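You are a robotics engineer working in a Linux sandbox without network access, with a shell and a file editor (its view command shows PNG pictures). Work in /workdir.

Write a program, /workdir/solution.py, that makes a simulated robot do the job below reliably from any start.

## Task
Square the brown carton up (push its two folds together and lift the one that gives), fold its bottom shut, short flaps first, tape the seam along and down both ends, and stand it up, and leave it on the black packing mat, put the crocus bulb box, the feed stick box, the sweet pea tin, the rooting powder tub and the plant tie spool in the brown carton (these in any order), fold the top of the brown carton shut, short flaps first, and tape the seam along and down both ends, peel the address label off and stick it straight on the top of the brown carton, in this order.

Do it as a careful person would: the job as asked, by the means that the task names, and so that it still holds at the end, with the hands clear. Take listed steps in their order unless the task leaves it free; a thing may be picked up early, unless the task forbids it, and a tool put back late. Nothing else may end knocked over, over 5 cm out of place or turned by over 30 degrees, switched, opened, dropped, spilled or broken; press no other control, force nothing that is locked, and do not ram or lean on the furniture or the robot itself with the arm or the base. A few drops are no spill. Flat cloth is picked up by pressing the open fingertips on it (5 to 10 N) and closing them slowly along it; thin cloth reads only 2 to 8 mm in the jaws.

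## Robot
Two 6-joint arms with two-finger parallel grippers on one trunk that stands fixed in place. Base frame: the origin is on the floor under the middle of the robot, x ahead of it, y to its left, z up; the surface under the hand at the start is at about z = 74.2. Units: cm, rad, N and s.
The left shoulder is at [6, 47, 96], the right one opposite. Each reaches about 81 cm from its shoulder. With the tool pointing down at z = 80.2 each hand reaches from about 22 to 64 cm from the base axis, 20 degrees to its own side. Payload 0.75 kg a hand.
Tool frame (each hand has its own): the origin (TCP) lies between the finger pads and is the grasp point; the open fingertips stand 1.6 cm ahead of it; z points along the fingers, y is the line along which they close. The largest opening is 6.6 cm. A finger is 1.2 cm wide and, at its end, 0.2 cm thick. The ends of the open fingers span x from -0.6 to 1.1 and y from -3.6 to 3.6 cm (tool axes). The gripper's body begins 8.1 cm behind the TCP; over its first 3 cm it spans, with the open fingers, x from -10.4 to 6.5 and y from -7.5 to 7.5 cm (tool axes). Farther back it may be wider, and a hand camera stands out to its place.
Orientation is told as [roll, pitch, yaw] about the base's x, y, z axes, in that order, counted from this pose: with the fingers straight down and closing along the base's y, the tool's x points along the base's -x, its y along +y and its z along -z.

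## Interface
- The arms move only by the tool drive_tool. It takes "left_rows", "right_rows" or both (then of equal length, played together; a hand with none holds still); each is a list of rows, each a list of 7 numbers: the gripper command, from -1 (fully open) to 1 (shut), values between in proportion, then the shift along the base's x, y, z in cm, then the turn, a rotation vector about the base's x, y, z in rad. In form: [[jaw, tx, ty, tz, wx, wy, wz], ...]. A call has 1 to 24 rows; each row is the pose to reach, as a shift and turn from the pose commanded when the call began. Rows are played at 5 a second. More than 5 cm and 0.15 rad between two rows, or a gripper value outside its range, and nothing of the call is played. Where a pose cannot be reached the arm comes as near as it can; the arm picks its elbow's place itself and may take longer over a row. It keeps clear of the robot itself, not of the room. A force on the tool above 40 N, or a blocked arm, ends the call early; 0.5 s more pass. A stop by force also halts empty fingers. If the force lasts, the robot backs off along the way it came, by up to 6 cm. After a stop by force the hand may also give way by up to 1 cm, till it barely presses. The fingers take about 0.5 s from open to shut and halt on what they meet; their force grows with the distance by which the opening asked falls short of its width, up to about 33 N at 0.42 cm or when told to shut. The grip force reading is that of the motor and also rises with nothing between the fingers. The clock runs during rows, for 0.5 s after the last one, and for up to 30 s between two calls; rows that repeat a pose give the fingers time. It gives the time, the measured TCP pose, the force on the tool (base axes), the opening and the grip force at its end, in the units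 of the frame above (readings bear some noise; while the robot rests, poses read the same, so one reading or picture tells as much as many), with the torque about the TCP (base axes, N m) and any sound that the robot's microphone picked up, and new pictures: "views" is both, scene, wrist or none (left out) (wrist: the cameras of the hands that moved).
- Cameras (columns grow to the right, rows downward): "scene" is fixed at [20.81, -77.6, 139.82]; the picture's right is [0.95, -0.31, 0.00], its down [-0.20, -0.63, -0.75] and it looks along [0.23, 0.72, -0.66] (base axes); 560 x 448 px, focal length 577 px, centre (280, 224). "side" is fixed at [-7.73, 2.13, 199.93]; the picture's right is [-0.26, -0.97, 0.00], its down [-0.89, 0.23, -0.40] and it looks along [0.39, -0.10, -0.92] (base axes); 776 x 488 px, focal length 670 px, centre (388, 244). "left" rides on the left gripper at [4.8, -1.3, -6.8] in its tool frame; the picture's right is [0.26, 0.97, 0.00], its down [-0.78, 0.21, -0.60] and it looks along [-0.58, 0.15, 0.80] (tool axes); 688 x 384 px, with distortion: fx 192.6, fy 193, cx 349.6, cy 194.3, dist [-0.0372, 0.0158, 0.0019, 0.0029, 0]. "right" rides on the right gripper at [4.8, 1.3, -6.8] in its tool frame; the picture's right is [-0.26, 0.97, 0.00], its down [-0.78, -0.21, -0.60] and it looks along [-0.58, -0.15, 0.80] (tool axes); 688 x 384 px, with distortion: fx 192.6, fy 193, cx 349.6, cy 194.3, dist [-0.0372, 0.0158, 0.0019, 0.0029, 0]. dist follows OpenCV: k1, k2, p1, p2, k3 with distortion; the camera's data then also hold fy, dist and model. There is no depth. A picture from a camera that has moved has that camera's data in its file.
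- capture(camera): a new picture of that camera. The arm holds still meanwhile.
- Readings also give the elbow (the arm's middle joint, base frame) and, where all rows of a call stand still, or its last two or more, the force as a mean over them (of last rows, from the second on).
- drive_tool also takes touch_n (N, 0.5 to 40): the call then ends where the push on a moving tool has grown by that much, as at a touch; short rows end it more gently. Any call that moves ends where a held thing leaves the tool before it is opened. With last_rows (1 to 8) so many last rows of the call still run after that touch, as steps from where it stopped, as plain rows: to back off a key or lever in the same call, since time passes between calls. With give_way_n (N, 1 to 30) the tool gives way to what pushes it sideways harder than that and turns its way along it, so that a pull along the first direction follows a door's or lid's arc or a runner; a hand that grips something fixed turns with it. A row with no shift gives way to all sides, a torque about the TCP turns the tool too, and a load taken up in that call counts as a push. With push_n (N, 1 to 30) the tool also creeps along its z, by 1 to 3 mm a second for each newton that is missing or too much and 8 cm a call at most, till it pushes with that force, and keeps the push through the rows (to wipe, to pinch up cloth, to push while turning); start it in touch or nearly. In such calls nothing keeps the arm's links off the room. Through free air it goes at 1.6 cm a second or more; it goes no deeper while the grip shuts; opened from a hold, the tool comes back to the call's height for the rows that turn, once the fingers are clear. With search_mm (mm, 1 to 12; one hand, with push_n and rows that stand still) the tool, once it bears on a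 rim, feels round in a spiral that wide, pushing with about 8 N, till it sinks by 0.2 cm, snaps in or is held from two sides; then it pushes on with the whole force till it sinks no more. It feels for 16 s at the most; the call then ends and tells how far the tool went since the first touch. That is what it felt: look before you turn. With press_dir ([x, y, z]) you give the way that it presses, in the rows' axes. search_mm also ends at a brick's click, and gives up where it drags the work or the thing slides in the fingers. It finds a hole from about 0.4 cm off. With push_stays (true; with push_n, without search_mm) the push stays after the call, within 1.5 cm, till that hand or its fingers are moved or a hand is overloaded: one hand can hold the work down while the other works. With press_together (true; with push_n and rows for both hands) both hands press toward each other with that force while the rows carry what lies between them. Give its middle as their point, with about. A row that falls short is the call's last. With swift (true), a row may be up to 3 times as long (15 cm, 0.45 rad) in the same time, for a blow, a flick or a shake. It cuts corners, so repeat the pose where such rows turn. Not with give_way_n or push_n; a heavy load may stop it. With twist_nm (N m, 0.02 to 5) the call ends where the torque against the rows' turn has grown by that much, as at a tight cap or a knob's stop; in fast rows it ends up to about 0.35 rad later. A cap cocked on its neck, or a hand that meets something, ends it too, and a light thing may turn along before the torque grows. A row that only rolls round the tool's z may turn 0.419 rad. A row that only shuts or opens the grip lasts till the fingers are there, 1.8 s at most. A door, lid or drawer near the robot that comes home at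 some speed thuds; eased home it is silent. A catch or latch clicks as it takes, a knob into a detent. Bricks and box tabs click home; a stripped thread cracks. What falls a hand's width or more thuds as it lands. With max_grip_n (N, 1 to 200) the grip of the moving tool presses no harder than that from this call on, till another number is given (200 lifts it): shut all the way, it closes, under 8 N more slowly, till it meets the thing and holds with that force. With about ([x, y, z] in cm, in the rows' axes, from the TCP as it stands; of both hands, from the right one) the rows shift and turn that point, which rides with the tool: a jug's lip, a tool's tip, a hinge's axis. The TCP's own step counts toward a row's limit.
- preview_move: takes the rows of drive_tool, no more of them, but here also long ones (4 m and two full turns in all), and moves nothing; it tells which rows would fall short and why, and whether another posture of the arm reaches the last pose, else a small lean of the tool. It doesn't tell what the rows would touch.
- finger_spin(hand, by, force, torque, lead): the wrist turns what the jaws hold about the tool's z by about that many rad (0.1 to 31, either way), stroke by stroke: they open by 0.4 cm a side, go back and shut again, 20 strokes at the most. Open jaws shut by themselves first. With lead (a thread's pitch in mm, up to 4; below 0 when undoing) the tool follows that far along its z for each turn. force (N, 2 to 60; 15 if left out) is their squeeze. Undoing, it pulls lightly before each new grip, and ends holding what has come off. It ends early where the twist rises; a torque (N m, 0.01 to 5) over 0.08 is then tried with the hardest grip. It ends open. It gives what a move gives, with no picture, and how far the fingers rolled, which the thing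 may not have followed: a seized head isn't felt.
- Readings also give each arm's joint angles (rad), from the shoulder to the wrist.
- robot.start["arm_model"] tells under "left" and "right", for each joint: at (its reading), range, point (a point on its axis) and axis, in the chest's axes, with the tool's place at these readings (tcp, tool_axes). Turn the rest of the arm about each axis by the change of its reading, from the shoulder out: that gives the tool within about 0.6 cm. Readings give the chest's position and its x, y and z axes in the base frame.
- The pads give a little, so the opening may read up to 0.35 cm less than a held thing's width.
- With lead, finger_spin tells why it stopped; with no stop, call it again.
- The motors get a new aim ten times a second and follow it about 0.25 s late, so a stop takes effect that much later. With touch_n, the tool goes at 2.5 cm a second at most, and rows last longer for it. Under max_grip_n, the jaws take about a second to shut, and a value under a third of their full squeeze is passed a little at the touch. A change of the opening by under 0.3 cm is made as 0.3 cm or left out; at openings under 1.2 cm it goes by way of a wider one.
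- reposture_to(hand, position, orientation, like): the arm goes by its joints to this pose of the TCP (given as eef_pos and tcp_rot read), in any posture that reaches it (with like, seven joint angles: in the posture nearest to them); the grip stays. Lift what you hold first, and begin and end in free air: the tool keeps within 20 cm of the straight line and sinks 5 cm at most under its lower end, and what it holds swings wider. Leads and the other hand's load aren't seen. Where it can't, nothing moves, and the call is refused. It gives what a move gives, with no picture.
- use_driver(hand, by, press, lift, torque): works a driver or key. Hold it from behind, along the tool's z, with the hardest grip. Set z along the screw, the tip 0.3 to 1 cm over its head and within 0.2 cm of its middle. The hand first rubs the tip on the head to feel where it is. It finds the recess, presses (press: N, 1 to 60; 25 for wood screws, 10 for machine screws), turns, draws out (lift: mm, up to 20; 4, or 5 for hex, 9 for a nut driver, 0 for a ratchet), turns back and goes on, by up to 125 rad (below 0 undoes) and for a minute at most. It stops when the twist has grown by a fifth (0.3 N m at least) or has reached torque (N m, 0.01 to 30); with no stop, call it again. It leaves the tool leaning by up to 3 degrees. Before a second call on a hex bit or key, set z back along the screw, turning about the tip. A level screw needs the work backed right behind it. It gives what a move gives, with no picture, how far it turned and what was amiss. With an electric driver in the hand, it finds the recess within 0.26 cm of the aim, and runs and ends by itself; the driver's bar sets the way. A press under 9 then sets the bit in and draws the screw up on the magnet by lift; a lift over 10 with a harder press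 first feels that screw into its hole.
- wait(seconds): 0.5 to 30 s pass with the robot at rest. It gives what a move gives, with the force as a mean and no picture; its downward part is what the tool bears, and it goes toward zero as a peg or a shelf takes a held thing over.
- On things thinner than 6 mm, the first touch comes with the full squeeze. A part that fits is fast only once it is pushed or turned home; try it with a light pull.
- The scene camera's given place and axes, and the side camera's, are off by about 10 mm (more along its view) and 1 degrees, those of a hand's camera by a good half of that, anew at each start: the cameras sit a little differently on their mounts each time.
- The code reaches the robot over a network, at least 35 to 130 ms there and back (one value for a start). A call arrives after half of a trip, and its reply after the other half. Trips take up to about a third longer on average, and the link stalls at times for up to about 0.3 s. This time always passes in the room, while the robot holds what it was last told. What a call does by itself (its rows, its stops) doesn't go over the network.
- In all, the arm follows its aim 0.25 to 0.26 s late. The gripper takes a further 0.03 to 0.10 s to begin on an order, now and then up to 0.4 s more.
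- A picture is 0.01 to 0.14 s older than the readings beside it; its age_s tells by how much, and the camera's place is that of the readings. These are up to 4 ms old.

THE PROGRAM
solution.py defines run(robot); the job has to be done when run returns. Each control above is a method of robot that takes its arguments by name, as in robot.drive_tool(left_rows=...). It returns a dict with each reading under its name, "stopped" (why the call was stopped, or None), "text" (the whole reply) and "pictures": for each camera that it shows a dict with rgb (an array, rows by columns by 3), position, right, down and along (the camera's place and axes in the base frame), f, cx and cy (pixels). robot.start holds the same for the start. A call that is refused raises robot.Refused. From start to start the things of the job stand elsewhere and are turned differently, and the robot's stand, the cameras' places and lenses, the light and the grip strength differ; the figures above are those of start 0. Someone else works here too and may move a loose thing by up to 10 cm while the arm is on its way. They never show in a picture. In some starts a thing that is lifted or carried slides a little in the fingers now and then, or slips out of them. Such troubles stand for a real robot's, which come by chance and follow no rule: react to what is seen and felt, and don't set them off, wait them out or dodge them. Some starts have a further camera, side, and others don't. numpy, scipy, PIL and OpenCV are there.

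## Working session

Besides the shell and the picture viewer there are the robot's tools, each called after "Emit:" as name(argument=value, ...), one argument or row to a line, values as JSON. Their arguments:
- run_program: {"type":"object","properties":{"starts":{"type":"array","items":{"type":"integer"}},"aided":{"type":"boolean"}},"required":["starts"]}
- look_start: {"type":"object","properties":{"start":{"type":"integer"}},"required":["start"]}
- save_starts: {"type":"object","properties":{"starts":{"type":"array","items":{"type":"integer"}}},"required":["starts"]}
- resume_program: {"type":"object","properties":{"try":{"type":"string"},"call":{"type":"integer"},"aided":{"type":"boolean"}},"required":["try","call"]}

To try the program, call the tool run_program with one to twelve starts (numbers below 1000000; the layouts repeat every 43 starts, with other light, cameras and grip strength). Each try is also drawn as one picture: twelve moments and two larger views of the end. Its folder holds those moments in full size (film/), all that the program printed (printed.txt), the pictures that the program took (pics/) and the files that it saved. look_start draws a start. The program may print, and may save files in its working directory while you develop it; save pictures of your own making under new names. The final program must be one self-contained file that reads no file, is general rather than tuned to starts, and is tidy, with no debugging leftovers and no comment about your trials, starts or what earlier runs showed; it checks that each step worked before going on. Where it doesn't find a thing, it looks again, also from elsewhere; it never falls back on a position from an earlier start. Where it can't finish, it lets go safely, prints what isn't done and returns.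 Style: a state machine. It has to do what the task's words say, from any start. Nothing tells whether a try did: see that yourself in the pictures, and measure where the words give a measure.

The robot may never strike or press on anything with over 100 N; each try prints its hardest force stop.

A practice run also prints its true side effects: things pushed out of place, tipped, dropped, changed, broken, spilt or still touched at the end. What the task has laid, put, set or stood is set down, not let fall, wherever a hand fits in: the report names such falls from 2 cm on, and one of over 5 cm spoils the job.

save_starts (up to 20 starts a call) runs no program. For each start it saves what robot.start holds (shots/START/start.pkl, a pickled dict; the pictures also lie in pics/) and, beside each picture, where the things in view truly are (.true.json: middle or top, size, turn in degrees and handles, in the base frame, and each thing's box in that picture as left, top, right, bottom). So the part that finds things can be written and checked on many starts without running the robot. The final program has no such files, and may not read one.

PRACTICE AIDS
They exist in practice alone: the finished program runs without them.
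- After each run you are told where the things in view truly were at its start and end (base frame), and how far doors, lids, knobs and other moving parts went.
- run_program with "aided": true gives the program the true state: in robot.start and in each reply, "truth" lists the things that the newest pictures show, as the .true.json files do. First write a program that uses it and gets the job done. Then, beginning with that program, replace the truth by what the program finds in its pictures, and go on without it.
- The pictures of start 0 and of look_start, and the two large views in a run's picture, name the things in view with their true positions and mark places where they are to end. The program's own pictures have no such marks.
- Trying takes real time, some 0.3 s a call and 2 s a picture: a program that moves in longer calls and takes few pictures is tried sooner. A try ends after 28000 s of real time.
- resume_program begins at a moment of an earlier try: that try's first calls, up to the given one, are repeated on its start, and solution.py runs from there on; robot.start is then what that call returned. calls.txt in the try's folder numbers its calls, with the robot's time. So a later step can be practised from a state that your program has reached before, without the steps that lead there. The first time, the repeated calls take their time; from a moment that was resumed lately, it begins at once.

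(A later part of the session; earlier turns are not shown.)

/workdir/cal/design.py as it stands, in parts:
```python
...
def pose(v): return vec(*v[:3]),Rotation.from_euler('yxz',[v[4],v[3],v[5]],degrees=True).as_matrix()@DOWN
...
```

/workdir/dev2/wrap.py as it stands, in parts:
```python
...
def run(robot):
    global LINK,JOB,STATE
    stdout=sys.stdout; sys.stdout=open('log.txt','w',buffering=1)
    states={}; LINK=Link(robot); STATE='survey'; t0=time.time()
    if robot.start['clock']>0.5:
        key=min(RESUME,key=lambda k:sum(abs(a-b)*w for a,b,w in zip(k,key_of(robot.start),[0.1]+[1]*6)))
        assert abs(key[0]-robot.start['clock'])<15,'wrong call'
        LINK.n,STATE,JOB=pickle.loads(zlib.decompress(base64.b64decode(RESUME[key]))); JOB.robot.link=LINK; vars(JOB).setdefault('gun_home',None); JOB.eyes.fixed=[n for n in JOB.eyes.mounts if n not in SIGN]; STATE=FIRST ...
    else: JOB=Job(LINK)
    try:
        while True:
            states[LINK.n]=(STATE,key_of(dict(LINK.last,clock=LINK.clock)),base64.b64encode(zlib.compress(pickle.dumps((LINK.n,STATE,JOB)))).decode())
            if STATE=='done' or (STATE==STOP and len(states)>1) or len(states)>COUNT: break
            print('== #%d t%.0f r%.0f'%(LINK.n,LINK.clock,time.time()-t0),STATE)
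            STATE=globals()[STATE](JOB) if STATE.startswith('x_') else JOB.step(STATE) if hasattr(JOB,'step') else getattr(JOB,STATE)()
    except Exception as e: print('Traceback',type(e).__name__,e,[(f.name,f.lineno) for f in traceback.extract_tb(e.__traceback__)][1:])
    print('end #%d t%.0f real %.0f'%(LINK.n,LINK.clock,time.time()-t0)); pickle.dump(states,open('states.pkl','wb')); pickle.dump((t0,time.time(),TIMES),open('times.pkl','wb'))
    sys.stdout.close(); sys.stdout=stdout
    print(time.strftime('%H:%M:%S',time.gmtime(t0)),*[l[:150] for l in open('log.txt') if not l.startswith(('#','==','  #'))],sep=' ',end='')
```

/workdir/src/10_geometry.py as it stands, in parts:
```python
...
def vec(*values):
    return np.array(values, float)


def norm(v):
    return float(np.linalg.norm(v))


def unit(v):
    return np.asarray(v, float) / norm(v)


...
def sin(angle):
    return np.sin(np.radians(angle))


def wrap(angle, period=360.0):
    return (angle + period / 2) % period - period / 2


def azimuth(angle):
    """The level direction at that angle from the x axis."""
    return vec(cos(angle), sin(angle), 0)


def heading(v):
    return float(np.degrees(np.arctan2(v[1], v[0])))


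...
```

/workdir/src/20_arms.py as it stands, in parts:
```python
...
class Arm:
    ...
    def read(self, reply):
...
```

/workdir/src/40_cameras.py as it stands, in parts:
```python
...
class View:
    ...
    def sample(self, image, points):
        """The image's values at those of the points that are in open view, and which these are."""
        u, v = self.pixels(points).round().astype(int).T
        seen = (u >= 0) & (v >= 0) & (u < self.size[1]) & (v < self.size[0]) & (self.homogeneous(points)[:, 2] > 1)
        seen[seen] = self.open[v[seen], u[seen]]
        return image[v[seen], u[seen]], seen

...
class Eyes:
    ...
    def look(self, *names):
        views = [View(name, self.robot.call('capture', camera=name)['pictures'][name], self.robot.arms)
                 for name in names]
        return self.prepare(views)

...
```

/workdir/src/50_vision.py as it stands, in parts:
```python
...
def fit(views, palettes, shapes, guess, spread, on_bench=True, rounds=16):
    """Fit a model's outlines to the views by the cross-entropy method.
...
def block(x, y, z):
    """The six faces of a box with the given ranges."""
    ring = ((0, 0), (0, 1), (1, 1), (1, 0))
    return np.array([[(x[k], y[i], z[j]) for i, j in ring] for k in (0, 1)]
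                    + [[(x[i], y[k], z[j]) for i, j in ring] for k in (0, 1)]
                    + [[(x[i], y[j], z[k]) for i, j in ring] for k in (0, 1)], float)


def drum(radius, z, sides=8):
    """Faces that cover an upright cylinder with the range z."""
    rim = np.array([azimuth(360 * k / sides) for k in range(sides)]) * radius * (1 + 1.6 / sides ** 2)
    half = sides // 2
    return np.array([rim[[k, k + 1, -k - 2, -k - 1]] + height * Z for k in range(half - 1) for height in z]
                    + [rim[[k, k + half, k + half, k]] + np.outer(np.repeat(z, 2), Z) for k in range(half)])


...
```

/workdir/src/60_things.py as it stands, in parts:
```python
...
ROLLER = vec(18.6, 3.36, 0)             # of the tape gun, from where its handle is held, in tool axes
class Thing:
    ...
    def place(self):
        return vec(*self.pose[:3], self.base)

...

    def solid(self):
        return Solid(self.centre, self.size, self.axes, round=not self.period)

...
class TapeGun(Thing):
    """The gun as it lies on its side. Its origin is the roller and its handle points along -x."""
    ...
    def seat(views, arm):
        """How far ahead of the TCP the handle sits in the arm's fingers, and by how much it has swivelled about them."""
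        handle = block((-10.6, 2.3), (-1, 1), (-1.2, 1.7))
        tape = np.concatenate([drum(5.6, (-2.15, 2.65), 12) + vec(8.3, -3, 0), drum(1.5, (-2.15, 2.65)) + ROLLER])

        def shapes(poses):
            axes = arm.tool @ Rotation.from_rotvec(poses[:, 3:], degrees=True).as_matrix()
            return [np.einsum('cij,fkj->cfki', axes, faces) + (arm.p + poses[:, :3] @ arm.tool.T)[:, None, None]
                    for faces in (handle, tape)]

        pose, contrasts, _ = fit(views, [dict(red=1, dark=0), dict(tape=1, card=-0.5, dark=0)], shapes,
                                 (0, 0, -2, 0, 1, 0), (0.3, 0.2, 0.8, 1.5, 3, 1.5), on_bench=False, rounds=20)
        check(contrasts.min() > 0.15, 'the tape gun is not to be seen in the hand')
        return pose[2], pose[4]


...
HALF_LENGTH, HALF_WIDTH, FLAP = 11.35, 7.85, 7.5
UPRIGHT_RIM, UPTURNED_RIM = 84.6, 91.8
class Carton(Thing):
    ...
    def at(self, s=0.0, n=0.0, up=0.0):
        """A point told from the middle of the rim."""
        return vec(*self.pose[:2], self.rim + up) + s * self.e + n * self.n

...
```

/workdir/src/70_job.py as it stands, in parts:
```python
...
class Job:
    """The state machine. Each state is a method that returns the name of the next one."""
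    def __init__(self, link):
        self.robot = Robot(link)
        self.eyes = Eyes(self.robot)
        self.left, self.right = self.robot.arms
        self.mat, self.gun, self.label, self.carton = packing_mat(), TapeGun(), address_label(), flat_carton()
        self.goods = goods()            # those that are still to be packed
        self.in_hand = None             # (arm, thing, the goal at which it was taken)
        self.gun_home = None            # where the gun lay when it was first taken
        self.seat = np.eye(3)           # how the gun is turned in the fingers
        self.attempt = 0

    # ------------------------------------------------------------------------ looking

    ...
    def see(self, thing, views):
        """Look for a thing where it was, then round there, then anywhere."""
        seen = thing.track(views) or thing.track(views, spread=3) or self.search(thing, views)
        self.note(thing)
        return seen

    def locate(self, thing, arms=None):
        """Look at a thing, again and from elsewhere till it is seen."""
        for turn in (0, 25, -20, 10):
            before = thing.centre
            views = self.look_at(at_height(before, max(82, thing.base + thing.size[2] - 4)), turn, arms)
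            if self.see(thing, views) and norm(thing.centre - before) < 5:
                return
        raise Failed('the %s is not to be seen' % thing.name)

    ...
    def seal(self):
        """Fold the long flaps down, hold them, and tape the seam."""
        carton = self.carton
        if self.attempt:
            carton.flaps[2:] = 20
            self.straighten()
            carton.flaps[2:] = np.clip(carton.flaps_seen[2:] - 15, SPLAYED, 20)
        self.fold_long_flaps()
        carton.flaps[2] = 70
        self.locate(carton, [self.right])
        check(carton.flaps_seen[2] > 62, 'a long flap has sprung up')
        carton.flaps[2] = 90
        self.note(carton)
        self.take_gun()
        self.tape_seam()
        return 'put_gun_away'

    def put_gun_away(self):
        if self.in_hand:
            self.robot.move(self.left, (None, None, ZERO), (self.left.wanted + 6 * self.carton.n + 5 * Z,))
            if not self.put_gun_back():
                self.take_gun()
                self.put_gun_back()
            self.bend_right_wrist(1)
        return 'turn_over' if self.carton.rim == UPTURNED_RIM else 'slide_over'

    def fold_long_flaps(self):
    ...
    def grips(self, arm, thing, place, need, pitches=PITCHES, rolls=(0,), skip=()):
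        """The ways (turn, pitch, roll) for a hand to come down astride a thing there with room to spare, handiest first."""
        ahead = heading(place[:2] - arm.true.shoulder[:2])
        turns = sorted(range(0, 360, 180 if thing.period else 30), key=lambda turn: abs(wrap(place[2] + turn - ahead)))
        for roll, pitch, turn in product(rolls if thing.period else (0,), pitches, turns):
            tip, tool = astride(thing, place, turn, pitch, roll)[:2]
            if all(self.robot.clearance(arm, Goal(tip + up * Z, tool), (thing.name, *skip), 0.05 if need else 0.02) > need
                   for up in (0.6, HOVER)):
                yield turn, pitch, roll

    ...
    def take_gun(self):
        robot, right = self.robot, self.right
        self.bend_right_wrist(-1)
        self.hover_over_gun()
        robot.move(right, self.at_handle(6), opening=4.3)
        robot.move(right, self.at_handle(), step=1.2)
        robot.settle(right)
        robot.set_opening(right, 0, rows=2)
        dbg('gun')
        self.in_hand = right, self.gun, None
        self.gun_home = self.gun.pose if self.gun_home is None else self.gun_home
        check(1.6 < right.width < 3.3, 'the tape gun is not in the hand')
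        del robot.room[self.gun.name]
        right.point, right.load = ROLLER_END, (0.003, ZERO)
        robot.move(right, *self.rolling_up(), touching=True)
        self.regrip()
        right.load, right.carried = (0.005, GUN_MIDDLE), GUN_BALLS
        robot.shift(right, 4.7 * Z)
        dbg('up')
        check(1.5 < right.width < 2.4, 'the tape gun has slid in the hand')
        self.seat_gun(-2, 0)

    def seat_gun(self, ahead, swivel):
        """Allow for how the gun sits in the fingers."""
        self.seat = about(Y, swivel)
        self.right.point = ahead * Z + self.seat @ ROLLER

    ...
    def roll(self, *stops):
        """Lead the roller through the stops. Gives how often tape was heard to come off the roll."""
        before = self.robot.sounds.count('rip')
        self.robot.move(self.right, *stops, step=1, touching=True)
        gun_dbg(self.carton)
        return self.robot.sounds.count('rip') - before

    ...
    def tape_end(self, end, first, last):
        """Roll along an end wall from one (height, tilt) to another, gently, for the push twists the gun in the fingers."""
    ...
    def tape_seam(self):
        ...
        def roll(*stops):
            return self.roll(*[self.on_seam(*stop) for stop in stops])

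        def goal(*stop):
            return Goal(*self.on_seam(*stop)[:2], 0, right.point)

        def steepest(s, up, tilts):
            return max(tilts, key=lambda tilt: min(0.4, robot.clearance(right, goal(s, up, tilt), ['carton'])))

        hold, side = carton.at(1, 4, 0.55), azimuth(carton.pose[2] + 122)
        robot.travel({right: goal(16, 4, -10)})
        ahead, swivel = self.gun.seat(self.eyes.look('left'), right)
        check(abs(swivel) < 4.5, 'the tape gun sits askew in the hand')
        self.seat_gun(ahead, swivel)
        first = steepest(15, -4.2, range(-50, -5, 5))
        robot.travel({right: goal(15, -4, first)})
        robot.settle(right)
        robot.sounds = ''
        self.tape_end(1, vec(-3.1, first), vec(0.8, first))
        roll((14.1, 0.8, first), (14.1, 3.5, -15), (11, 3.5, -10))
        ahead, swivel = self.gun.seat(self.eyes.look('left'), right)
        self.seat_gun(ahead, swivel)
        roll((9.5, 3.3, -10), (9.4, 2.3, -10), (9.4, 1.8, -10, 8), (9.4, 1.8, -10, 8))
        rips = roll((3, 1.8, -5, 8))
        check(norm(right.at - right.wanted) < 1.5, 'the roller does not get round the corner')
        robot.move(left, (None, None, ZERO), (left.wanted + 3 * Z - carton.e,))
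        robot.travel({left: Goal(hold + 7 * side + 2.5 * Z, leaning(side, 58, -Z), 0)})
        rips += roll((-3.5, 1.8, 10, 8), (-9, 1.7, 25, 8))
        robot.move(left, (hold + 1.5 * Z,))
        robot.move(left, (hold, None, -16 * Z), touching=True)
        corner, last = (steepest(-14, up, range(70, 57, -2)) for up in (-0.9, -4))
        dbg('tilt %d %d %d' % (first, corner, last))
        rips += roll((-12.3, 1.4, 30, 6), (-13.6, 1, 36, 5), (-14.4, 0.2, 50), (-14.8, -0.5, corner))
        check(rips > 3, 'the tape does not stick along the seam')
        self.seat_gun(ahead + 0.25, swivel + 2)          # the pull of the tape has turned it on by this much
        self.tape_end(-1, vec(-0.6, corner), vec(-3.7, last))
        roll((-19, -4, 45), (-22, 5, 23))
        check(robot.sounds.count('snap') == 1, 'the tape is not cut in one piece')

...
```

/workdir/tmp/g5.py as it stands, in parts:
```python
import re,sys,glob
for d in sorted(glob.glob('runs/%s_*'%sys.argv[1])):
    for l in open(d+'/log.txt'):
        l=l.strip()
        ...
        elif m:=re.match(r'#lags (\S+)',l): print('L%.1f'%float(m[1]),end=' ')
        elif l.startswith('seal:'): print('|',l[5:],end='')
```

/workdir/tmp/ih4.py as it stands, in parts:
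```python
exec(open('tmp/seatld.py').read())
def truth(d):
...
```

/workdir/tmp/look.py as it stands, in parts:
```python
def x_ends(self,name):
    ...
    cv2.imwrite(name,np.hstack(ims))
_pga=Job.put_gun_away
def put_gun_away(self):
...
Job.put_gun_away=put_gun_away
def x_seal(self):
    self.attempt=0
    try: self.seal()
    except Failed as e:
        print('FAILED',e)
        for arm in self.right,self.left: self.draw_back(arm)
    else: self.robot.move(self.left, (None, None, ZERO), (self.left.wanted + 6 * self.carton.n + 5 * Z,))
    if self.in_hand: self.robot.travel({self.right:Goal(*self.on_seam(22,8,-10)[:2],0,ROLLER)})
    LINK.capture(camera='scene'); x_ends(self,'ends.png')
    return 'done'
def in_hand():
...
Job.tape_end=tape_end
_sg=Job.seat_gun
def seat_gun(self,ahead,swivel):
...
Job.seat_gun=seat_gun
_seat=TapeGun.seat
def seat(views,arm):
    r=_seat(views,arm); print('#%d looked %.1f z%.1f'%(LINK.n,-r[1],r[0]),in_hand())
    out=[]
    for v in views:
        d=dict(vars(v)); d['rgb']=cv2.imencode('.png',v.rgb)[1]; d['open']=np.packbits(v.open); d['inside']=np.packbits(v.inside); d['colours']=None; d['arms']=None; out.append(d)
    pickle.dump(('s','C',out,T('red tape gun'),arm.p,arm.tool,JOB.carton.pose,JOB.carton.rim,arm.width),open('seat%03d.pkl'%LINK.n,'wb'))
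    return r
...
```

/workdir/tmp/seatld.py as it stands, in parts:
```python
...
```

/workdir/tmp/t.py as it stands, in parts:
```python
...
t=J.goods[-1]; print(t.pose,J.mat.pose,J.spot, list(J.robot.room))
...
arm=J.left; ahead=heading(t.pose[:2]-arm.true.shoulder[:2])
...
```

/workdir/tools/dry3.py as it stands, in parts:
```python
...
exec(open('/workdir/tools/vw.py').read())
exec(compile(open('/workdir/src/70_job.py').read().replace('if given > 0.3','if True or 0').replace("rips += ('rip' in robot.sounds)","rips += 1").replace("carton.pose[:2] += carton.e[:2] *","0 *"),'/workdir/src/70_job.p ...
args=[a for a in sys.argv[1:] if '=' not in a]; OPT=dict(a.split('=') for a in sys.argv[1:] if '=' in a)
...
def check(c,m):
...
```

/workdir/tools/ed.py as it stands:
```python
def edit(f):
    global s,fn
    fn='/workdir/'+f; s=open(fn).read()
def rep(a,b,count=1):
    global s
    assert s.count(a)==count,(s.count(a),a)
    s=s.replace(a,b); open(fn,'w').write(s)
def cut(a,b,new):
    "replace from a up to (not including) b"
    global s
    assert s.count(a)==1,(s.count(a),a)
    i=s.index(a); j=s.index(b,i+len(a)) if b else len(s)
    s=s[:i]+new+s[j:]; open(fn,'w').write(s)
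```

```bash
cd /workdir && cat > tmp/e.py <<'EOF'
exec(open('tools/ed.py').read())
edit('src/60_things.py')
rep('''    def solid(self):
        flaps = [''','''    def tape_reach(self, views, end):
        """How far the tape, which is warmer in colour than the card, goes down an end wall, by each view that shows it."""
        top, across = self.at(end * HALF_LENGTH), azimuth(self.pose[2] + 90 - self.pose[3])
        points = np.array([top + aside * across - down * Z for aside in (0, -5.5, 5.5) for down in np.arange(1.2, 5.1, 0.2)])
        for view in views:
            colours, seen = view.sample(view.rgb + 5.0, points)
            if seen.all() and end * unit(view.place - top) @ self.e > 0.25:
                warmth = np.log(colours[:, 0] / colours[:, 2]).reshape(3, -1)
                yield 1.1 + 0.2 * np.cumprod(warmth[0] > np.median(warmth[1:]) + 0.25).sum()

    def solid(self):
        flaps = [''')
edit('src/70_job.py')
rep("""            if self.see(thing, views) and norm(thing.centre - before) < 5:
                return
""","""            if self.see(thing, views) and norm(thing.centre - before) < 5:
                return views
""")
rep('''"""Look at a thing, again and from elsewhere till it is seen."""''','''"""Look at a thing, again and from elsewhere till it is seen. Gives the views that show it."""''')
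rep("""        self.attempt = 0

""","""        self.spare_strips = 3           # to lay over a strip whose end is short
        self.attempt = 0

""")
rep("""        if self.attempt:
            carton.flaps[2:] = 20""","""        if self.attempt or carton.flaps[2] == 90:
            carton.flaps[2:] = 20""")
rep("""        return 'turn_over' if self.carton.rim == UPTURNED_RIM else 'slide_over'
""","""        return 'check_tape'

    def check_tape(self):
        \"\"\"See that the tape goes well down both end walls.\"\"\"
        carton = self.carton
        views = self.locate(carton)
        print('#reach', [np.round(list(carton.tape_reach(views, end)), 1) for end in (1, -1)])
        if self.spare_strips and any(max(carton.tape_reach(views, end), default=5) < 2.8 for end in (1, -1)):
            self.spare_strips -= 1
            return 'seal'
        return 'turn_over' if carton.rim == UPTURNED_RIM else 'slide_over'
""")
rep("""        ahead = heading(place[:2] - arm.true.shoulder[:2])
        turns = sorted(range(0, 360, 180 if thing.period else 30), key=lambda turn: abs(wrap(place[2] + turn - ahead)))
""","""        ahead = heading(place[:2] - arm.true.shoulder[:2]) - place[2]
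        turns = sorted((0, 180) if thing.period else ahead + np.arange(0, 360, 30), key=lambda turn: abs(wrap(turn - ahead)))
""")
rep("self.tape_end(-1, vec(-0.6, corner), vec(-3.7, last))\n        roll((-19, -4, 45)","self.tape_end(-1, vec(-0.6, corner), vec(-4.3, last))\n        roll((-19, -4.5, 45)")
rep("for up in (-0.9, -4))","for up in (-0.9, -4.6))")
edit('tmp/look.py')
cut("_pga=Job.put_gun_away","def x_seal","""_ct=Job.check_tape
def check_tape(self):
    nxt=_ct(self); x_ends(self,'ends_%s.png'%{'turn_over':'bottom','slide_over':'top','seal':'short%d'%LINK.n}[nxt]); return nxt
Job.check_tape=check_tape
""")
edit('dev2/wrap.py')
rep("vars(JOB).setdefault('gun_home',None);","vars(JOB).setdefault('spare_strips',3);")
EOF
python3 tmp/e.py; python3 tmp/t.py | sed -n 2p; cat > tmp/ih5.py <<'EOF'
exec(open('tmp/seatld.py').read().replace('196','198'))
def truth(d):
    g,p,tool=d['g'],d['p'],d['tool']
    h=(vec(*g['handles'][0])-p)@tool; c=(vec(*g['centre'])-p)@tool-h; th=np.degrees((c[2]-0.23)/9.35)
    return th,h[2]+4.3*sin(th),h[0]
handle = block((-10.6, 2.3), (-1, 1), (-1.2, 1.7))
tape = np.concatenate([drum(5.6, (-2.15, 2.65), 12) + vec(8.3, -3, 0), drum(1.5, (-2.15, 2.65)) + vec(18.6,3.36,0)])
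def seat(d,guess,spread):
    def shapes(poses):
        axes = d['tool'] @ Rotation.from_rotvec(poses[:, 3:], degrees=True).as_matrix()
        return [np.einsum('cij,fkj->cfki', axes, faces) + (d['p'] + poses[:, :3] @ d['tool'].T)[:, None, None] for faces in (handle, tape)]
    return fit([d['V']['left']], [dict(red=1, dark=0), dict(tape=1, card=-0.5, dark=0)], shapes,guess,spread,on_bench=False,rounds=20)
E=[]
for d in S:
    if not d['g']: continue
    P,c,a=seat(d,(0,0,-2,0,1,0),(.3,.2,.8,1.5,3,1.5)); t=truth(d)
    E.append((d['k'],d['w'],t[2],P[0],P[1],P[5],-P[4]-t[0],P[2]-18.6*sin(P[4])-t[1]-18.6*sin(t[0])))
E=np.array(E); np.set_printoptions(precision=2)
for k in (0,1):
    F=E[E[:,0]==k]; print(F[:,1:].mean(0),F[:,1:].std(0),np.corrcoef(F[:,1:].T)[1]); print(*['%.1f:%.1f:%.2f'%(r[2],r[3],r[1]) for r in F[F[:,2].argsort()]])
EOF
python3 tmp/ih5.py
```

```text
((np.float64(-38.28878934776125), -50, 0), array([ 61.6,  14.4, -30.3,  74. ]), (np.float64(30.0), -50, 0))
[ 1.95 -4.43  0.12 -0.05  0.41  0.17  0.29] [0.16 0.26 0.29 0.09 0.59 0.65 0.5 ] [-0.55  1.    0.74 -0.37 -0.06 -0.26  0.17]
-5.1:-0.7:2.18 -5.0:-0.4:2.18 -4.7:-0.0:2.02 -4.6:-0.0:2.03 -4.6:0.0:2.02 -4.5:0.4:1.82 -4.5:0.2:2.11 -4.4:-0.1:1.83 -4.4:0.5:2.37 -4.4:0.0:2.18 -4.4:-0.1:1.86 -4.4:0.3:1.84 -4.4:0.3:1.83 -4.3:-0.1:1.94 -4.3:0.4:1.87 -4.3:0.4:1.73 -4.3:-0.1:1.85 -4.3:-0.0:1.89 -4.3:0.2:1.80 -4.3:0.2:1.81 -4.2:0.4:1.82 -4.1:0.3:1.98 -4.0:0.4:1.86
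[ 1.91 -4.33  0.41 -0.01 -1.59  0.09  0.17] [0.13 0.26 0.29 0.09 1.2  0.59 0.47] [-0.7   1.    0.43 -0.43  0.02 -0.16  0.22]
-5.0:0.2:2.18 -4.9:0.0:2.18 -4.7:0.1:2.02 -4.6:0.5:2.00 -4.5:0.1:2.02 -4.4:0.3:1.83 -4.4:0.7:1.82 -4.4:0.1:1.89 -4.3:0.4:1.83 -4.3:0.4:1.84 -4.3:0.3:2.00 -4.3:0.0:1.89 -4.3:0.4:1.73 -4.2:1.1:2.18 -4.2:0.8:1.83 -4.2:0.2:1.92 -4.1:0.9:1.79 -4.1:0.3:1.82 -4.1:0.5:1.87 -4.1:0.3:1.79 -4.0:0.8:1.82 -3.9:0.5:1.86
```

```bash
cd /workdir && cat > tmp/e.py <<'EOF'
exec(open('tools/ed.py').read())
edit('src/60_things.py')
rep('''"""How far ahead of the TCP the handle sits in the arm's fingers, and by how much it has swivelled about them."""''',
    '''"""How the gun sits in the arm's fingers: how far it has slid along the tool's x and z, and swivelled about its y."""''')
rep("return pose[2], pose[4]","return min(0, pose[0] - 0.15), pose[2], pose[4]")
edit('src/70_job.py')
rep("self.seat_gun(-2, 0)","self.seat_gun(0, -2, 0)")
rep("def seat_gun(self, ahead, swivel):","def seat_gun(self, along, ahead, swivel):")
rep("ahead * Z + self.seat @ ROLLER","vec(along, 0, ahead) + self.seat @ ROLLER")
rep("""        ahead, swivel = self.gun.seat(self.eyes.look('left'), right)
        check(""","""        along, ahead, swivel = self.gun.seat(self.eyes.look('left'), right)
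        check(""")
rep("""        ahead, swivel = self.gun.seat(self.eyes.look('left'), right)
        self.seat_gun(""","""        _, ahead, swivel = self.gun.seat(self.eyes.look('left'), right)
        self.seat_gun(""")
rep("self.seat_gun(ahead, swivel)","self.seat_gun(along, ahead, swivel)",2)
rep("self.seat_gun(ahead + 0.25, swivel + 2)       ","self.seat_gun(along, ahead + 0.25, swivel + 2)")
edit('tmp/look.py')
cut("_sg=Job.seat_gun","_seat=TapeGun.seat","")
rep("print('#%d looked %.1f z%.1f'%(LINK.n,-r[1],r[0]),in_hand())","print('#%d looked %.1f x%.1fz%.1f'%(LINK.n,-r[2],r[0],r[1]),in_hand())")
edit('tmp/g5.py')
rep("        elif l.startswith('seal:')","        elif l.startswith('#reach'): print(re.sub(r'array|[() ]','',l[6:]),end='')\n        elif l.startswith('seal:')")
EOF
python3 tmp/e.py; ./mk QUIET=1 SIDE=1 tmp/look.py
```

```text
(no output)
```

Emit:
run_program(
  starts=[70,73,75,77,78,57,45,62,60,76,86,87],
  aided=true,
)

```text
start 70: the program ran to its end; ended at 1238 s after 704 calls; force stops 0; side effects: none; picture: runs/200_start70/film.png
truly, at the start (base frame, cm): brown carton middle [38.2, -14.9, 74.4], turned -71.0 degrees; black packing mat top [43.5, -17.0, 74.2], turned 90.0 degrees; crocus bulb box middle [35.9, 15.7, 76.0], turned -67.0 degrees; brown carton inside top [34.0, -16.4, 82.0], turned -71.0 degrees; feed stick box middle [50.1, 13.0, 75.2], turned -98.0 degrees; sweet pea tin middle [51.0, 26.1, 75.1], turned -5.0 degrees; rooting powder tub middle [61.8, -13.3, 76.0], turned 176.0 degrees; plant tie spool middle [62.1, -4.2, 76.0], turned 126.0 degrees; address label middle [64.9, -27.9, 81.5], turned -102.0 degrees; brown carton front bottom flap middle [29.8, -17.8, 74.4], turned to 0.0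 degrees (shut 90.0, open 0.0); brown carton back wall middle [43.1, -29.0, 75.3], turned to 178.0 degrees (shut 90.0, open 0.0); brown carton left bottom flap middle [29.0, -14.4, 75.0], turned to 0.0 degrees (shut 90.0, open 0.0); brown carton back bottom flap middle [34.7, -32.0, 75.3], turned to 0.0 degrees (shut 90.0, open 0.0); brown carton left wall middle [37.0, -11.6, 75.0], turned to 2.0 degrees (shut 90.0, open 0.0); brown carton left top flap middle [45.0, -8.8, 75.0], turned to 0.0 degrees (shut 90.0, open 0.0); brown carton front top flap middle [46.6, -12.0, 74.4], turned to 0.0 degrees (shut 90.0, open 0.0)
truly, at the end (base frame, cm): brown carton middle [43.2, -13.4, 79.4], turned -165.0 degrees; black packing mat top [43.5, -17.0, 74.2], turned 90.0 degrees; address label middle [41.1, -6.4, 84.7], turned -74.0 degrees; brown carton right top flap middle [33.8, -7.9, 83.9], turned to 93.5 degrees (shut 90.0, open 0.0); brown carton right wall middle [30.1, -9.0, 79.4], turned to 87.6 degrees (shut 90.0, open 0.0); brown carton front top flap middle [42.2, -9.7, 84.5], turned to 90.3 degrees (shut 90.0, open 0.0); brown carton back top flap middle [39.6, -2.4, 84.5], turned to 90.4 degrees (shut 90.0, open 0.0); brown carton back wall middle [38.6, 1.3, 79.4], turned to 92.4 degrees (shut 90.0, open 0.0); brown carton left top flap middle [48.1, -4.2, 83.8], turned to 94.8 degrees (shut 90.0, open 0.0); hanging planter middle [62.0, 31.0, 121.1], turned 90.0 degrees; brown carton left wall middle [51.7, -3.1, 79.4], turned to 87.6 degrees (shut 90.0, open 0.0)
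truly, parts that move: brown carton front bottom flap turns from 90 (shut) to 0 (open) degrees: 0 at the start, 0 to 90.5 on the way, 90 at the end; brown carton back wall turns from 90 (shut) to 0 (open) degrees: 178 at the start, 45 to 178 on the way, 92.4 at the end; brown carton left bottom flap turns from 90 (shut) to 0 (open) degrees: 0 at the start, 0 to 158.7 on the way, 89.7 at the end; brown carton back bottom flap turns from 90 (shut) to 0 (open) degrees: 0 at the start, -2.4 to 90.5 on the way, 90 at the end; brown carton left wall turns from 90 (shut) to 0 (open) degrees: 2 at the start, 2 to 135 on the way, 87.6 at the end; brown carton left top flap turns from 90 (shut) to 0 (open) degrees: 0 at the start, -0.5 to 158.9 on the way, 94.8 at the end; brown carton front top flap turns from 90 (shut) to 0 (open) degrees: 0 at the start, -70.6 to 90.5 on the way, 90.3 at the end; brown carton back top flap turns from 90 (shut) to 0 (open) degrees: 0 at the start, -70.8 to 90.4 on the way, 90.4 at the end
16:37:02 end #704 t1238 real 1137

start 73: the program ran to its end; ended at 1257 s after 723 calls; force stops 0; side effects: none; picture: runs/200_start73/film.png
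truly, at the start (base frame, cm): brown carton middle [36.6, 0.6, 74.4], turned -88.0 degrees; black packing mat top [43.5, -7.0, 74.2], turned 90.0 degrees; crocus bulb box middle [33.6, 22.5, 76.0], turned 69.0 degrees; brown carton inside top [32.1, 0.5, 82.0], turned -88.0 degrees; feed stick box middle [43.9, 35.5, 75.2], turned -156.0 degrees; sweet pea tin middle [59.5, 16.6, 75.2], turned -67.0 degrees; rooting powder tub middle [48.0, 18.3, 76.0], turned -33.0 degrees; plant tie spool middle [60.7, -6.9, 76.1], turned 139.0 degrees; address label middle [69.5, -22.5, 81.5], turned -81.0 degrees; brown carton back bottom flap middle [28.3, -14.7, 75.3], turned to 0.0 degrees (shut 90.0, open 0.0); brown carton front bottom flap middle [27.7, 0.3, 74.4], turned to 0.0 degrees (shut 90.0, open 0.0); brown carton left bottom flap middle [28.0, 3.8, 75.0], turned to 0.0 degrees (shut 90.0, open 0.0); brown carton back wall middle [37.2, -14.3, 75.3], turned to 178.0 degrees (shut 90.0, open 0.0); brown carton left wall middle [36.4, 4.2, 75.0], turned to 2.0 degrees (shut 90.0, open 0.0); brown carton back top flap middle [46.1, -14.0, 75.3], turned to 0.0 degrees (shut 90.0, open 0.0); brown carton front top flap middle [45.5, 1.0, 74.4], turned to 0.0 degrees (shut 90.0, open 0.0)
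truly, at the end (base frame, cm): brown carton middle [33.1, -16.3, 79.4], turned 127.0 degrees; rooting powder tub middle [36.8, -13.5, 80.9], turned -140.0 degrees; address label middle [69.5, -22.5, 81.5], turned -81.0 degrees; hanging planter middle [62.0, 41.0, 121.1], turned 90.0 degrees; red tape gun middle [45.8, -36.0, 76.9], turned 25.0 degrees; brown carton front top flap middle [35.6, -14.5, 86.8], turned to 53.3 degrees (shut 90.0, open 0.0); cream windowsill pot middle [46.0, -74.0, 79.0], turned -75.0 degrees; brown carton left top flap middle [43.4, -17.5, 83.8], turned to 94.1 degrees (shut 90.0, open 0.0); brown carton left wall middle [45.8, -20.4, 79.4], turned to 87.4 degrees (shut 90.0, open 0.0); brown carton left bottom flap middle [43.4, -17.5, 74.7], turned to 89.7 degrees (shut 90.0, open 0.0); tube plug middle [54.6, 64.4, 74.7], turned -90.0 degrees
truly, parts that move: brown carton back bottom flap turns from 90 (shut) to 0 (open) degrees: 0 at the start, -3.7 to 90.5 on the way, 90 at the end; brown carton front bottom flap turns from 90 (shut) to 0 (open) degrees: 0 at the start, 0 to 90.4 on the way, 90 at the end; brown carton left bottom flap turns from 90 (shut) to 0 (open) degrees: 0 at the start, 0 to 155.9 on the way, 89.7 at the end; brown carton back wall turns from 90 (shut) to 0 (open) degrees: 178 at the start, 45 to 178 on the way, 92.6 at the end; brown carton left wall turns from 90 (shut) to 0 (open) degrees: 2 at the start, 2 to 135 on the way, 87.4 at the end; brown carton back top flap turns from 90 (shut) to 0 (open) degrees: 0 at the start, -70 to 90.4 on the way, 53.3 at the end; brown carton front top flap turns from 90 (shut) to 0 (open) degrees: 0 at the start, -69.1 to 90.4 on the way, 53.3 at the end; brown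 carton left top flap turns from 90 (shut) to 0 (open) degrees: 0 at the start, -0.7 to 158 on the way, 94.1 at the end
16:36:37 seal: a long flap has sprung up
 seal: a long flap has sprung up
 seal: a long flap has sprung up
 seal: a long flap has sprung up
 seal: a long flap has sprung up
 seal: a long flap has sprung up
 seal: a long flap has sprung up
 seal: a long flap has sprung up
 Traceback Failed it did not work in 8 tries [('step', 2205)]
 end #723 t1257 real 1163

start 75: the program ran to its end; ended at 1105 s after 644 calls; force stops 0; side effects: none; picture: runs/200_start75/film.png
truly, at the start (base frame, cm): brown carton middle [43.5, -4.5, 74.4], turned -90.0 degrees; black packing mat top [43.5, -12.0, 74.2], turned 90.0 degrees; crocus bulb box middle [35.4, 14.1, 76.1], turned 130.0 degrees; brown carton inside top [39.0, -4.5, 82.0], turned -90.0 degrees; feed stick box middle [34.5, 26.4, 75.2], turned 5.0 degrees; sweet pea tin middle [58.1, 20.1, 75.1], turned -106.0 degrees; rooting powder tub middle [45.3, 23.4, 76.0], turned -166.0 degrees; plant tie spool middle [52.3, 12.2, 76.1], turned 2.0 degrees; address label middle [66.5, -22.0, 81.5], turned -90.0 degrees; brown carton left bottom flap middle [35.0, -1.0, 75.0], turned to 0.0 degrees (shut 90.0, open 0.0); hanging planter middle [62.0, 36.0, 121.1], turned 90.0 degrees; brown carton left wall middle [43.5, -1.0, 75.0], turned to 2.0 degrees (shut 90.0, open 0.0); brown carton front bottom flap middle [34.6, -4.5, 74.4], turned to 0.0 degrees (shut 90.0, open 0.0); brown carton back bottom flap middle [34.6, -19.5, 75.3], turned to 0.0 degrees (shut 90.0, open 0.0); brown carton right bottom flap middle [35.0, -23.0, 74.6], turned to -0.0 degrees (shut 90.0,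 open 0.0); brown carton left top flap middle [52.0, -1.0, 75.0], turned to 0.0 degrees (shut 90.0, open 0.0)
truly, at the end (base frame, cm): brown carton middle [45.2, -8.8, 79.4], turned -164.0 degrees; black packing mat top [43.5, -12.0, 74.2], turned 90.0 degrees; address label middle [42.7, -1.9, 84.7], turned -73.0 degrees; brown carton right top flap middle [35.6, -3.5, 84.0], turned to 91.2 degrees (shut 90.0, open 0.0); brown carton right wall middle [32.0, -4.7, 79.4], turned to 87.4 degrees (shut 90.0, open 0.0); brown carton front top flap middle [44.1, -5.2, 84.5], turned to 90.3 degrees (shut 90.0, open 0.0); brown carton back top flap middle [41.3, 2.0, 84.5], turned to 90.3 degrees (shut 90.0, open 0.0); brown carton back wall middle [40.3, 5.7, 79.4], turned to 92.6 degrees (shut 90.0, open 0.0); brown carton left top flap middle [49.9, 0.4, 83.8], turned to 94.5 degrees (shut 90.0, open 0.0); hanging planter middle [62.0, 36.0, 121.1], turned 90.0 degrees; brown carton left wall middle [53.5, 1.6, 79.4], turned to 87.4 degrees (shut 90.0, open 0.0); red tape gun middle [47.6, -40.8, 76.9], turned 4.0 degrees; leaflet middle [77.9, 7.0, 87.3], turned -90.0 degrees
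truly, parts that move: brown carton left bottom flap turns from 90 (shut) to 0 (open) degrees: 0 at the start, 0 to 159.7 on the way, 89.7 at the end; brown carton left wall turns from 90 (shut) to 0 (open) degrees: 2 at the start, 2 to 135 on the way, 87.4 at the end; brown carton front bottom flap turns from 90 (shut) to 0 (open) degrees: 0 at the start, 0 to 90.5 on the way, 90.1 at the end; brown carton back bottom flap turns from 90 (shut) to 0 (open) degrees: 0 at the start, -3 to 90.5 on the way, 90 at the end; brown carton right bottom flap turns from 90 (shut) to 0 (open) degrees: -0 at the start, -0 to 159.7 on the way, 89.7 at the end; brown carton left top flap turns from 90 (shut) to 0 (open) degrees: 0 at the start, -1 to 158.7 on the way, 94.5 at the end; brown carton back wall turns from 90 (shut) to 0 (open) degrees: 178 at the start, 45 to 178 on the way, 92.6 at the end; brown carton right wall turns from 90 (shut) to 0 (open) degrees: 2 at the start, 2 to 135 on the way, 87.4 at the end
16:36:35 end #644 t1105 real 1102

start 77: the program ran to its end; ended at 1161 s after 655 calls; force stops 0; side effects: none; picture: runs/200_start77/film.png
truly, at the start (base frame, cm): brown carton middle [38.5, -4.5, 74.4], turned -90.0 degrees; black packing mat top [38.5, -12.0, 74.2], turned 90.0 degrees; crocus bulb box middle [47.8, 15.9, 76.0], turned -87.0 degrees; brown carton inside top [34.0, -4.5, 82.0], turned -90.0 degrees; feed stick box middle [40.0, 17.5, 75.2], turned -87.0 degrees; sweet pea tin middle [57.5, 18.7, 75.1], turned -173.0 degrees; rooting powder tub middle [58.9, -5.6, 76.0], turned -40.0 degrees; plant tie spool middle [57.2, 5.2, 76.0], turned 129.0 degrees; address label middle [61.5, -22.0, 81.5], turned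 -90.0 degrees; brown carton back wall middle [38.5, -19.5, 75.3], turned to 178.0 degrees (shut 90.0, open 0.0); brown carton back bottom flap middle [29.6, -19.5, 75.3], turned to 0.0 degrees (shut 90.0, open 0.0); brown carton back top flap middle [47.4, -19.5, 75.3], turned to 0.0 degrees (shut 90.0, open 0.0); hanging planter middle [57.0, 36.0, 121.1], turned 90.0 degrees; brown carton front bottom flap middle [29.6, -4.5, 74.4], turned to 0.0 degrees (shut 90.0, open 0.0); brown carton left wall middle [38.5, -1.0, 75.0], turned to 2.0 degrees (shut 90.0, open 0.0); brown carton front top flap middle [47.4, -4.5, 74.4], turned to 0.0 degrees (shut 90.0, open 0.0)
truly, at the end (base frame, cm): brown carton middle [40.5, -8.1, 79.4], turned -165.0 degrees; black packing mat top [38.5, -12.0, 74.2], turned 90.0 degrees; address label middle [38.3, -1.3, 84.7], turned -75.0 degrees; brown carton right top flap middle [31.1, -2.5, 83.9], turned to 93.5 degrees (shut 90.0, open 0.0); brown carton right wall middle [27.5, -3.6, 79.4], turned to 87.6 degrees (shut 90.0, open 0.0); brown carton front top flap middle [39.6, -4.5, 84.5], turned to 90.3 degrees (shut 90.0, open 0.0); brown carton back top flap middle [37.0, 2.9, 84.5], turned to 90.3 degrees (shut 90.0, open 0.0); brown carton back wall middle [36.1, 6.6, 79.4], turned to 92.4 degrees (shut 90.0, open 0.0); brown carton left top flap middle [45.5, 0.9, 84.0], turned to 91.2 degrees (shut 90.0, open 0.0); hanging planter middle [57.0, 36.0, 121.1], turned 90.0 degrees; brown carton left wall middle [49.1, 2.0, 79.4], turned to 87.6 degrees (shut 90.0, open 0.0); leaflet middle [72.9, 7.0, 87.3], turned -90.0 degrees; red tape gun middle [43.1, -40.6, 76.9], turned 4.0 degrees
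truly, parts that move: brown carton back wall turns from 90 (shut) to 0 (open) degrees: 178 at the start, 45 to 178 on the way, 92.4 at the end; brown carton back bottom flap turns from 90 (shut) to 0 (open) degrees: 0 at the start, -1.7 to 90.5 on the way, 90 at the end; brown carton back top flap turns from 90 (shut) to 0 (open) degrees: 0 at the start, -73.5 to 90.4 on the way, 90.3 at the end; brown carton front bottom flap turns from 90 (shut) to 0 (open) degrees: 0 at the start, 0 to 90.5 on the way, 90 at the end; brown carton left wall turns from 90 (shut) to 0 (open) degrees: 2 at the start, 2 to 135 on the way, 87.6 at the end; brown carton front top flap turns from 90 (shut) to 0 (open) degrees: 0 at the start, -72.3 to 90.4 on the way, 90.3 at the end; brown carton left bottom flap turns from 90 (shut) to 0 (open) degrees: 0 at the start, 0 to 160.4 on the way, 89.7 at the end; brown carton left top flap turns from 90 (shut) to 0 (open) degrees: 0 at the start, -0.4 to 159.3 on the way, 91.2 at the end
16:37:07 end #655 t1160 real 1117

start 78: the program ran to its end; ended at 1305 s after 857 calls; force stops 0; side effects: none; picture: runs/200_start78/film.png
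truly, at the start (base frame, cm): brown carton middle [38.5, -9.5, 74.4], turned -90.0 degrees; black packing mat top [38.5, -17.0, 74.2], turned 90.0 degrees; crocus bulb box middle [28.7, 16.4, 76.0], turned 95.0 degrees; brown carton inside top [34.0, -9.5, 82.0], turned -90.0 degrees; feed stick box middle [40.2, 19.4, 75.2], turned 121.0 degrees; sweet pea tin middle [56.1, 15.5, 75.1], turned 17.0 degrees; rooting powder tub middle [38.5, 8.1, 76.0], turned 107.0 degrees; plant tie spool middle [52.1, 7.9, 76.0], turned 3.0 degrees; address label middle [61.5, -27.0, 81.5], turned -90.0 degrees; brown carton back wall middle [38.5, -24.5, 75.3], turned to 178.0 degrees (shut 90.0, open 0.0); brown carton back bottom flap middle [29.6, -24.5, 75.3], turned to 0.0 degrees (shut 90.0, open 0.0); brown carton back top flap middle [47.4, -24.5, 75.3], turned to 0.0 degrees (shut 90.0, open 0.0); brown carton front bottom flap middle [29.6, -9.5, 74.4], turned to 0.0 degrees (shut 90.0, open 0.0); brown carton left wall middle [38.5, -6.0, 75.0], turned to 2.0 degrees (shut 90.0, open 0.0); brown carton left bottom flap middle [30.0, -6.0, 75.0], turned to 0.0 degrees (shut 90.0, open 0.0); brown carton front top flap middle [47.4, -9.5, 74.4], turned to 0.0 degrees (shut 90.0, open 0.0)
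truly, at the end (base frame, cm): brown carton middle [39.1, -13.7, 79.4], turned -166.0 degrees; black packing mat top [38.5, -17.0, 74.2], turned 90.0 degrees; address label middle [36.7, -6.7, 84.7], turned -75.0 degrees; hanging planter middle [57.0, 31.0, 121.1], turned 90.0 degrees; red tape gun middle [43.1, -46.1, 76.9], turned 4.0 degrees; tube plug middle [49.6, 54.4, 74.7], turned -90.0 degrees; brown carton front top flap middle [38.1, -10.0, 84.5], turned to 90.3 degrees (shut 90.0, open 0.0); brown carton right top flap middle [29.6, -8.0, 83.8], turned to 94.5 degrees (shut 90.0, open 0.0); short herb planter middle [62.0, 58.5, 85.1], turned -90.0 degrees; cream windowsill pot middle [41.0, -84.0, 79.0], turned -75.0 degrees
truly, parts that move: brown carton back wall turns from 90 (shut) to 0 (open) degrees: 178 at the start, 45 to 178 on the way, 92.6 at the end; brown carton back bottom flap turns from 90 (shut) to 0 (open) degrees: 0 at the start, -2.3 to 90.5 on the way, 90 at the end; brown carton back top flap turns from 90 (shut) to 0 (open) degrees: 0 at the start, -73.7 to 90.4 on the way, 90.4 at the end; brown carton front bottom flap turns from 90 (shut) to 0 (open) degrees: 0 at the start, 0 to 90.5 on the way, 90.1 at the end; brown carton left wall turns from 90 (shut) to 0 (open) degrees: 2 at the start, 2 to 135 on the way, 87.4 at the end; brown carton left bottom flap turns from 90 (shut) to 0 (open) degrees: 0 at the start, 0 to 161.2 on the way, 89.7 at the end; brown carton front top flap turns from 90 (shut) to 0 (open) degrees: 0 at the start, -68.1 to 90.5 on the way, 90.3 at the end; brown carton right bottom flap turns from 90 (shut) to 0 (open) degrees: -0 at the start, -0 to 162.3 on the way, 89.7 at the end
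16:37:09 make_room: the rooting powder tub is not where it was
 put_label_on: an arm was stopped (out of reach)
 put_label_on: the label is not to be seen
 put_label_on: the label is not to be seen
 put_label_on: the label is not to be seen
 put_label_on: the label is not to be seen
 put_label_on: the label is not to be seen
 put_label_on: the label is not to be seen
 put_label_on: the label is not to be seen
 Traceback Failed it did not work in 8 tries [('step', 2205)]
 end #857 t1305 real 2299

start 57: the program ran to its end; ended at 1375 s after 787 calls; force stops 0; side effects: none; picture: runs/200_start57/film.png
truly, at the start (base frame, cm): brown carton middle [43.5, -9.5, 74.4], turned -90.0 degrees; black packing mat top [43.5, -17.0, 74.2], turned 90.0 degrees; crocus bulb box middle [32.5, 18.8, 76.0], turned -115.0 degrees; brown carton inside top [39.0, -9.5, 82.0], turned -90.0 degrees; feed stick box middle [45.0, 12.5, 75.2], turned -87.0 degrees; sweet pea tin middle [53.0, 8.1, 75.2], turned -117.0 degrees; rooting powder tub middle [64.0, -10.7, 76.0], turned -69.0 degrees; plant tie spool middle [61.9, 14.8, 76.0], turned -19.0 degrees; address label middle [66.5, -27.0, 81.5], turned -90.0 degrees; brown carton left bottom flap middle [35.0, -6.0, 75.0], turned to 0.0 degrees (shut 90.0, open 0.0); brown carton left wall middle [43.5, -6.0, 75.0], turned to 2.0 degrees (shut 90.0, open 0.0); brown carton front bottom flap middle [34.6, -9.5, 74.4], turned to 0.0 degrees (shut 90.0, open 0.0); brown carton back bottom flap middle [34.6, -24.5, 75.3], turned to 0.0 degrees (shut 90.0, open 0.0); brown carton back wall middle [43.5, -24.5, 75.3], turned to 178.0 degrees (shut 90.0, open 0.0); brown carton right bottom flap middle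 [35.0, -28.0, 74.6], turned to -0.0 degrees (shut 90.0, open 0.0); brown carton left top flap middle [52.0, -6.0, 75.0], turned to 0.0 degrees (shut 90.0, open 0.0)
truly, at the end (base frame, cm): brown carton middle [44.4, -13.3, 79.4], turned -164.0 degrees; black packing mat top [43.5, -17.0, 74.2], turned 90.0 degrees; address label middle [41.8, -6.0, 84.7], turned -73.0 degrees; brown carton right top flap middle [34.8, -7.9, 84.0], turned to 91.8 degrees (shut 90.0, open 0.0); brown carton right wall middle [31.2, -9.1, 79.4], turned to 87.4 degrees (shut 90.0, open 0.0); brown carton front top flap middle [43.3, -9.7, 84.5], turned to 90.3 degrees (shut 90.0, open 0.0); brown carton back top flap middle [40.6, -2.4, 84.5], turned to 90.3 degrees (shut 90.0, open 0.0); brown carton back wall middle [39.5, 1.3, 79.4], turned to 92.6 degrees (shut 90.0, open 0.0); brown carton left top flap middle [49.1, -4.1, 83.9], turned to 93.7 degrees (shut 90.0, open 0.0); hanging planter middle [62.0, 31.0, 121.1], turned 90.0 degrees; brown carton left wall middle [52.7, -2.9, 79.4], turned to 87.4 degrees (shut 90.0, open 0.0); red tape gun middle [47.8, -46.0, 76.9], turned 4.0 degrees; leaflet middle [77.9, 2.0, 87.3], turned -90.0 degrees
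truly, parts that move: brown carton left bottom flap turns from 90 (shut) to 0 (open) degrees: 0 at the start, 0 to 159.2 on the way, 89.7 at the end; brown carton left wall turns from 90 (shut) to 0 (open) degrees: 2 at the start, 2 to 135 on the way, 87.4 at the end; brown carton front bottom flap turns from 90 (shut) to 0 (open) degrees: 0 at the start, 0 to 90.4 on the way, 90 at the end; brown carton back bottom flap turns from 90 (shut) to 0 (open) degrees: 0 at the start, -2.2 to 90.4 on the way, 90 at the end; brown carton back wall turns from 90 (shut) to 0 (open) degrees: 178 at the start, 45 to 178 on the way, 92.6 at the end; brown carton right bottom flap turns from 90 (shut) to 0 (open) degrees: -0 at the start, -0 to 158 on the way, 89.7 at the end; brown carton left top flap turns from 90 (shut) to 0 (open) degrees: 0 at the start, -0.3 to 157.2 on the way, 93.7 at the end; brown carton right wall turns from 90 (shut) to 0 (open) degrees: 2 at the start, 2 to 135 on the way, 87.4 at the end
16:37:03 seal: the tape is not cut in one piece
 put_gun_away: the left arm cannot reach [50. -3. 91.]
 end #786 t1375 real 1258

start 45: the program ran to its end; ended at 1259 s after 708 calls; force stops 0; side effects: none; picture: runs/200_start45/film.png
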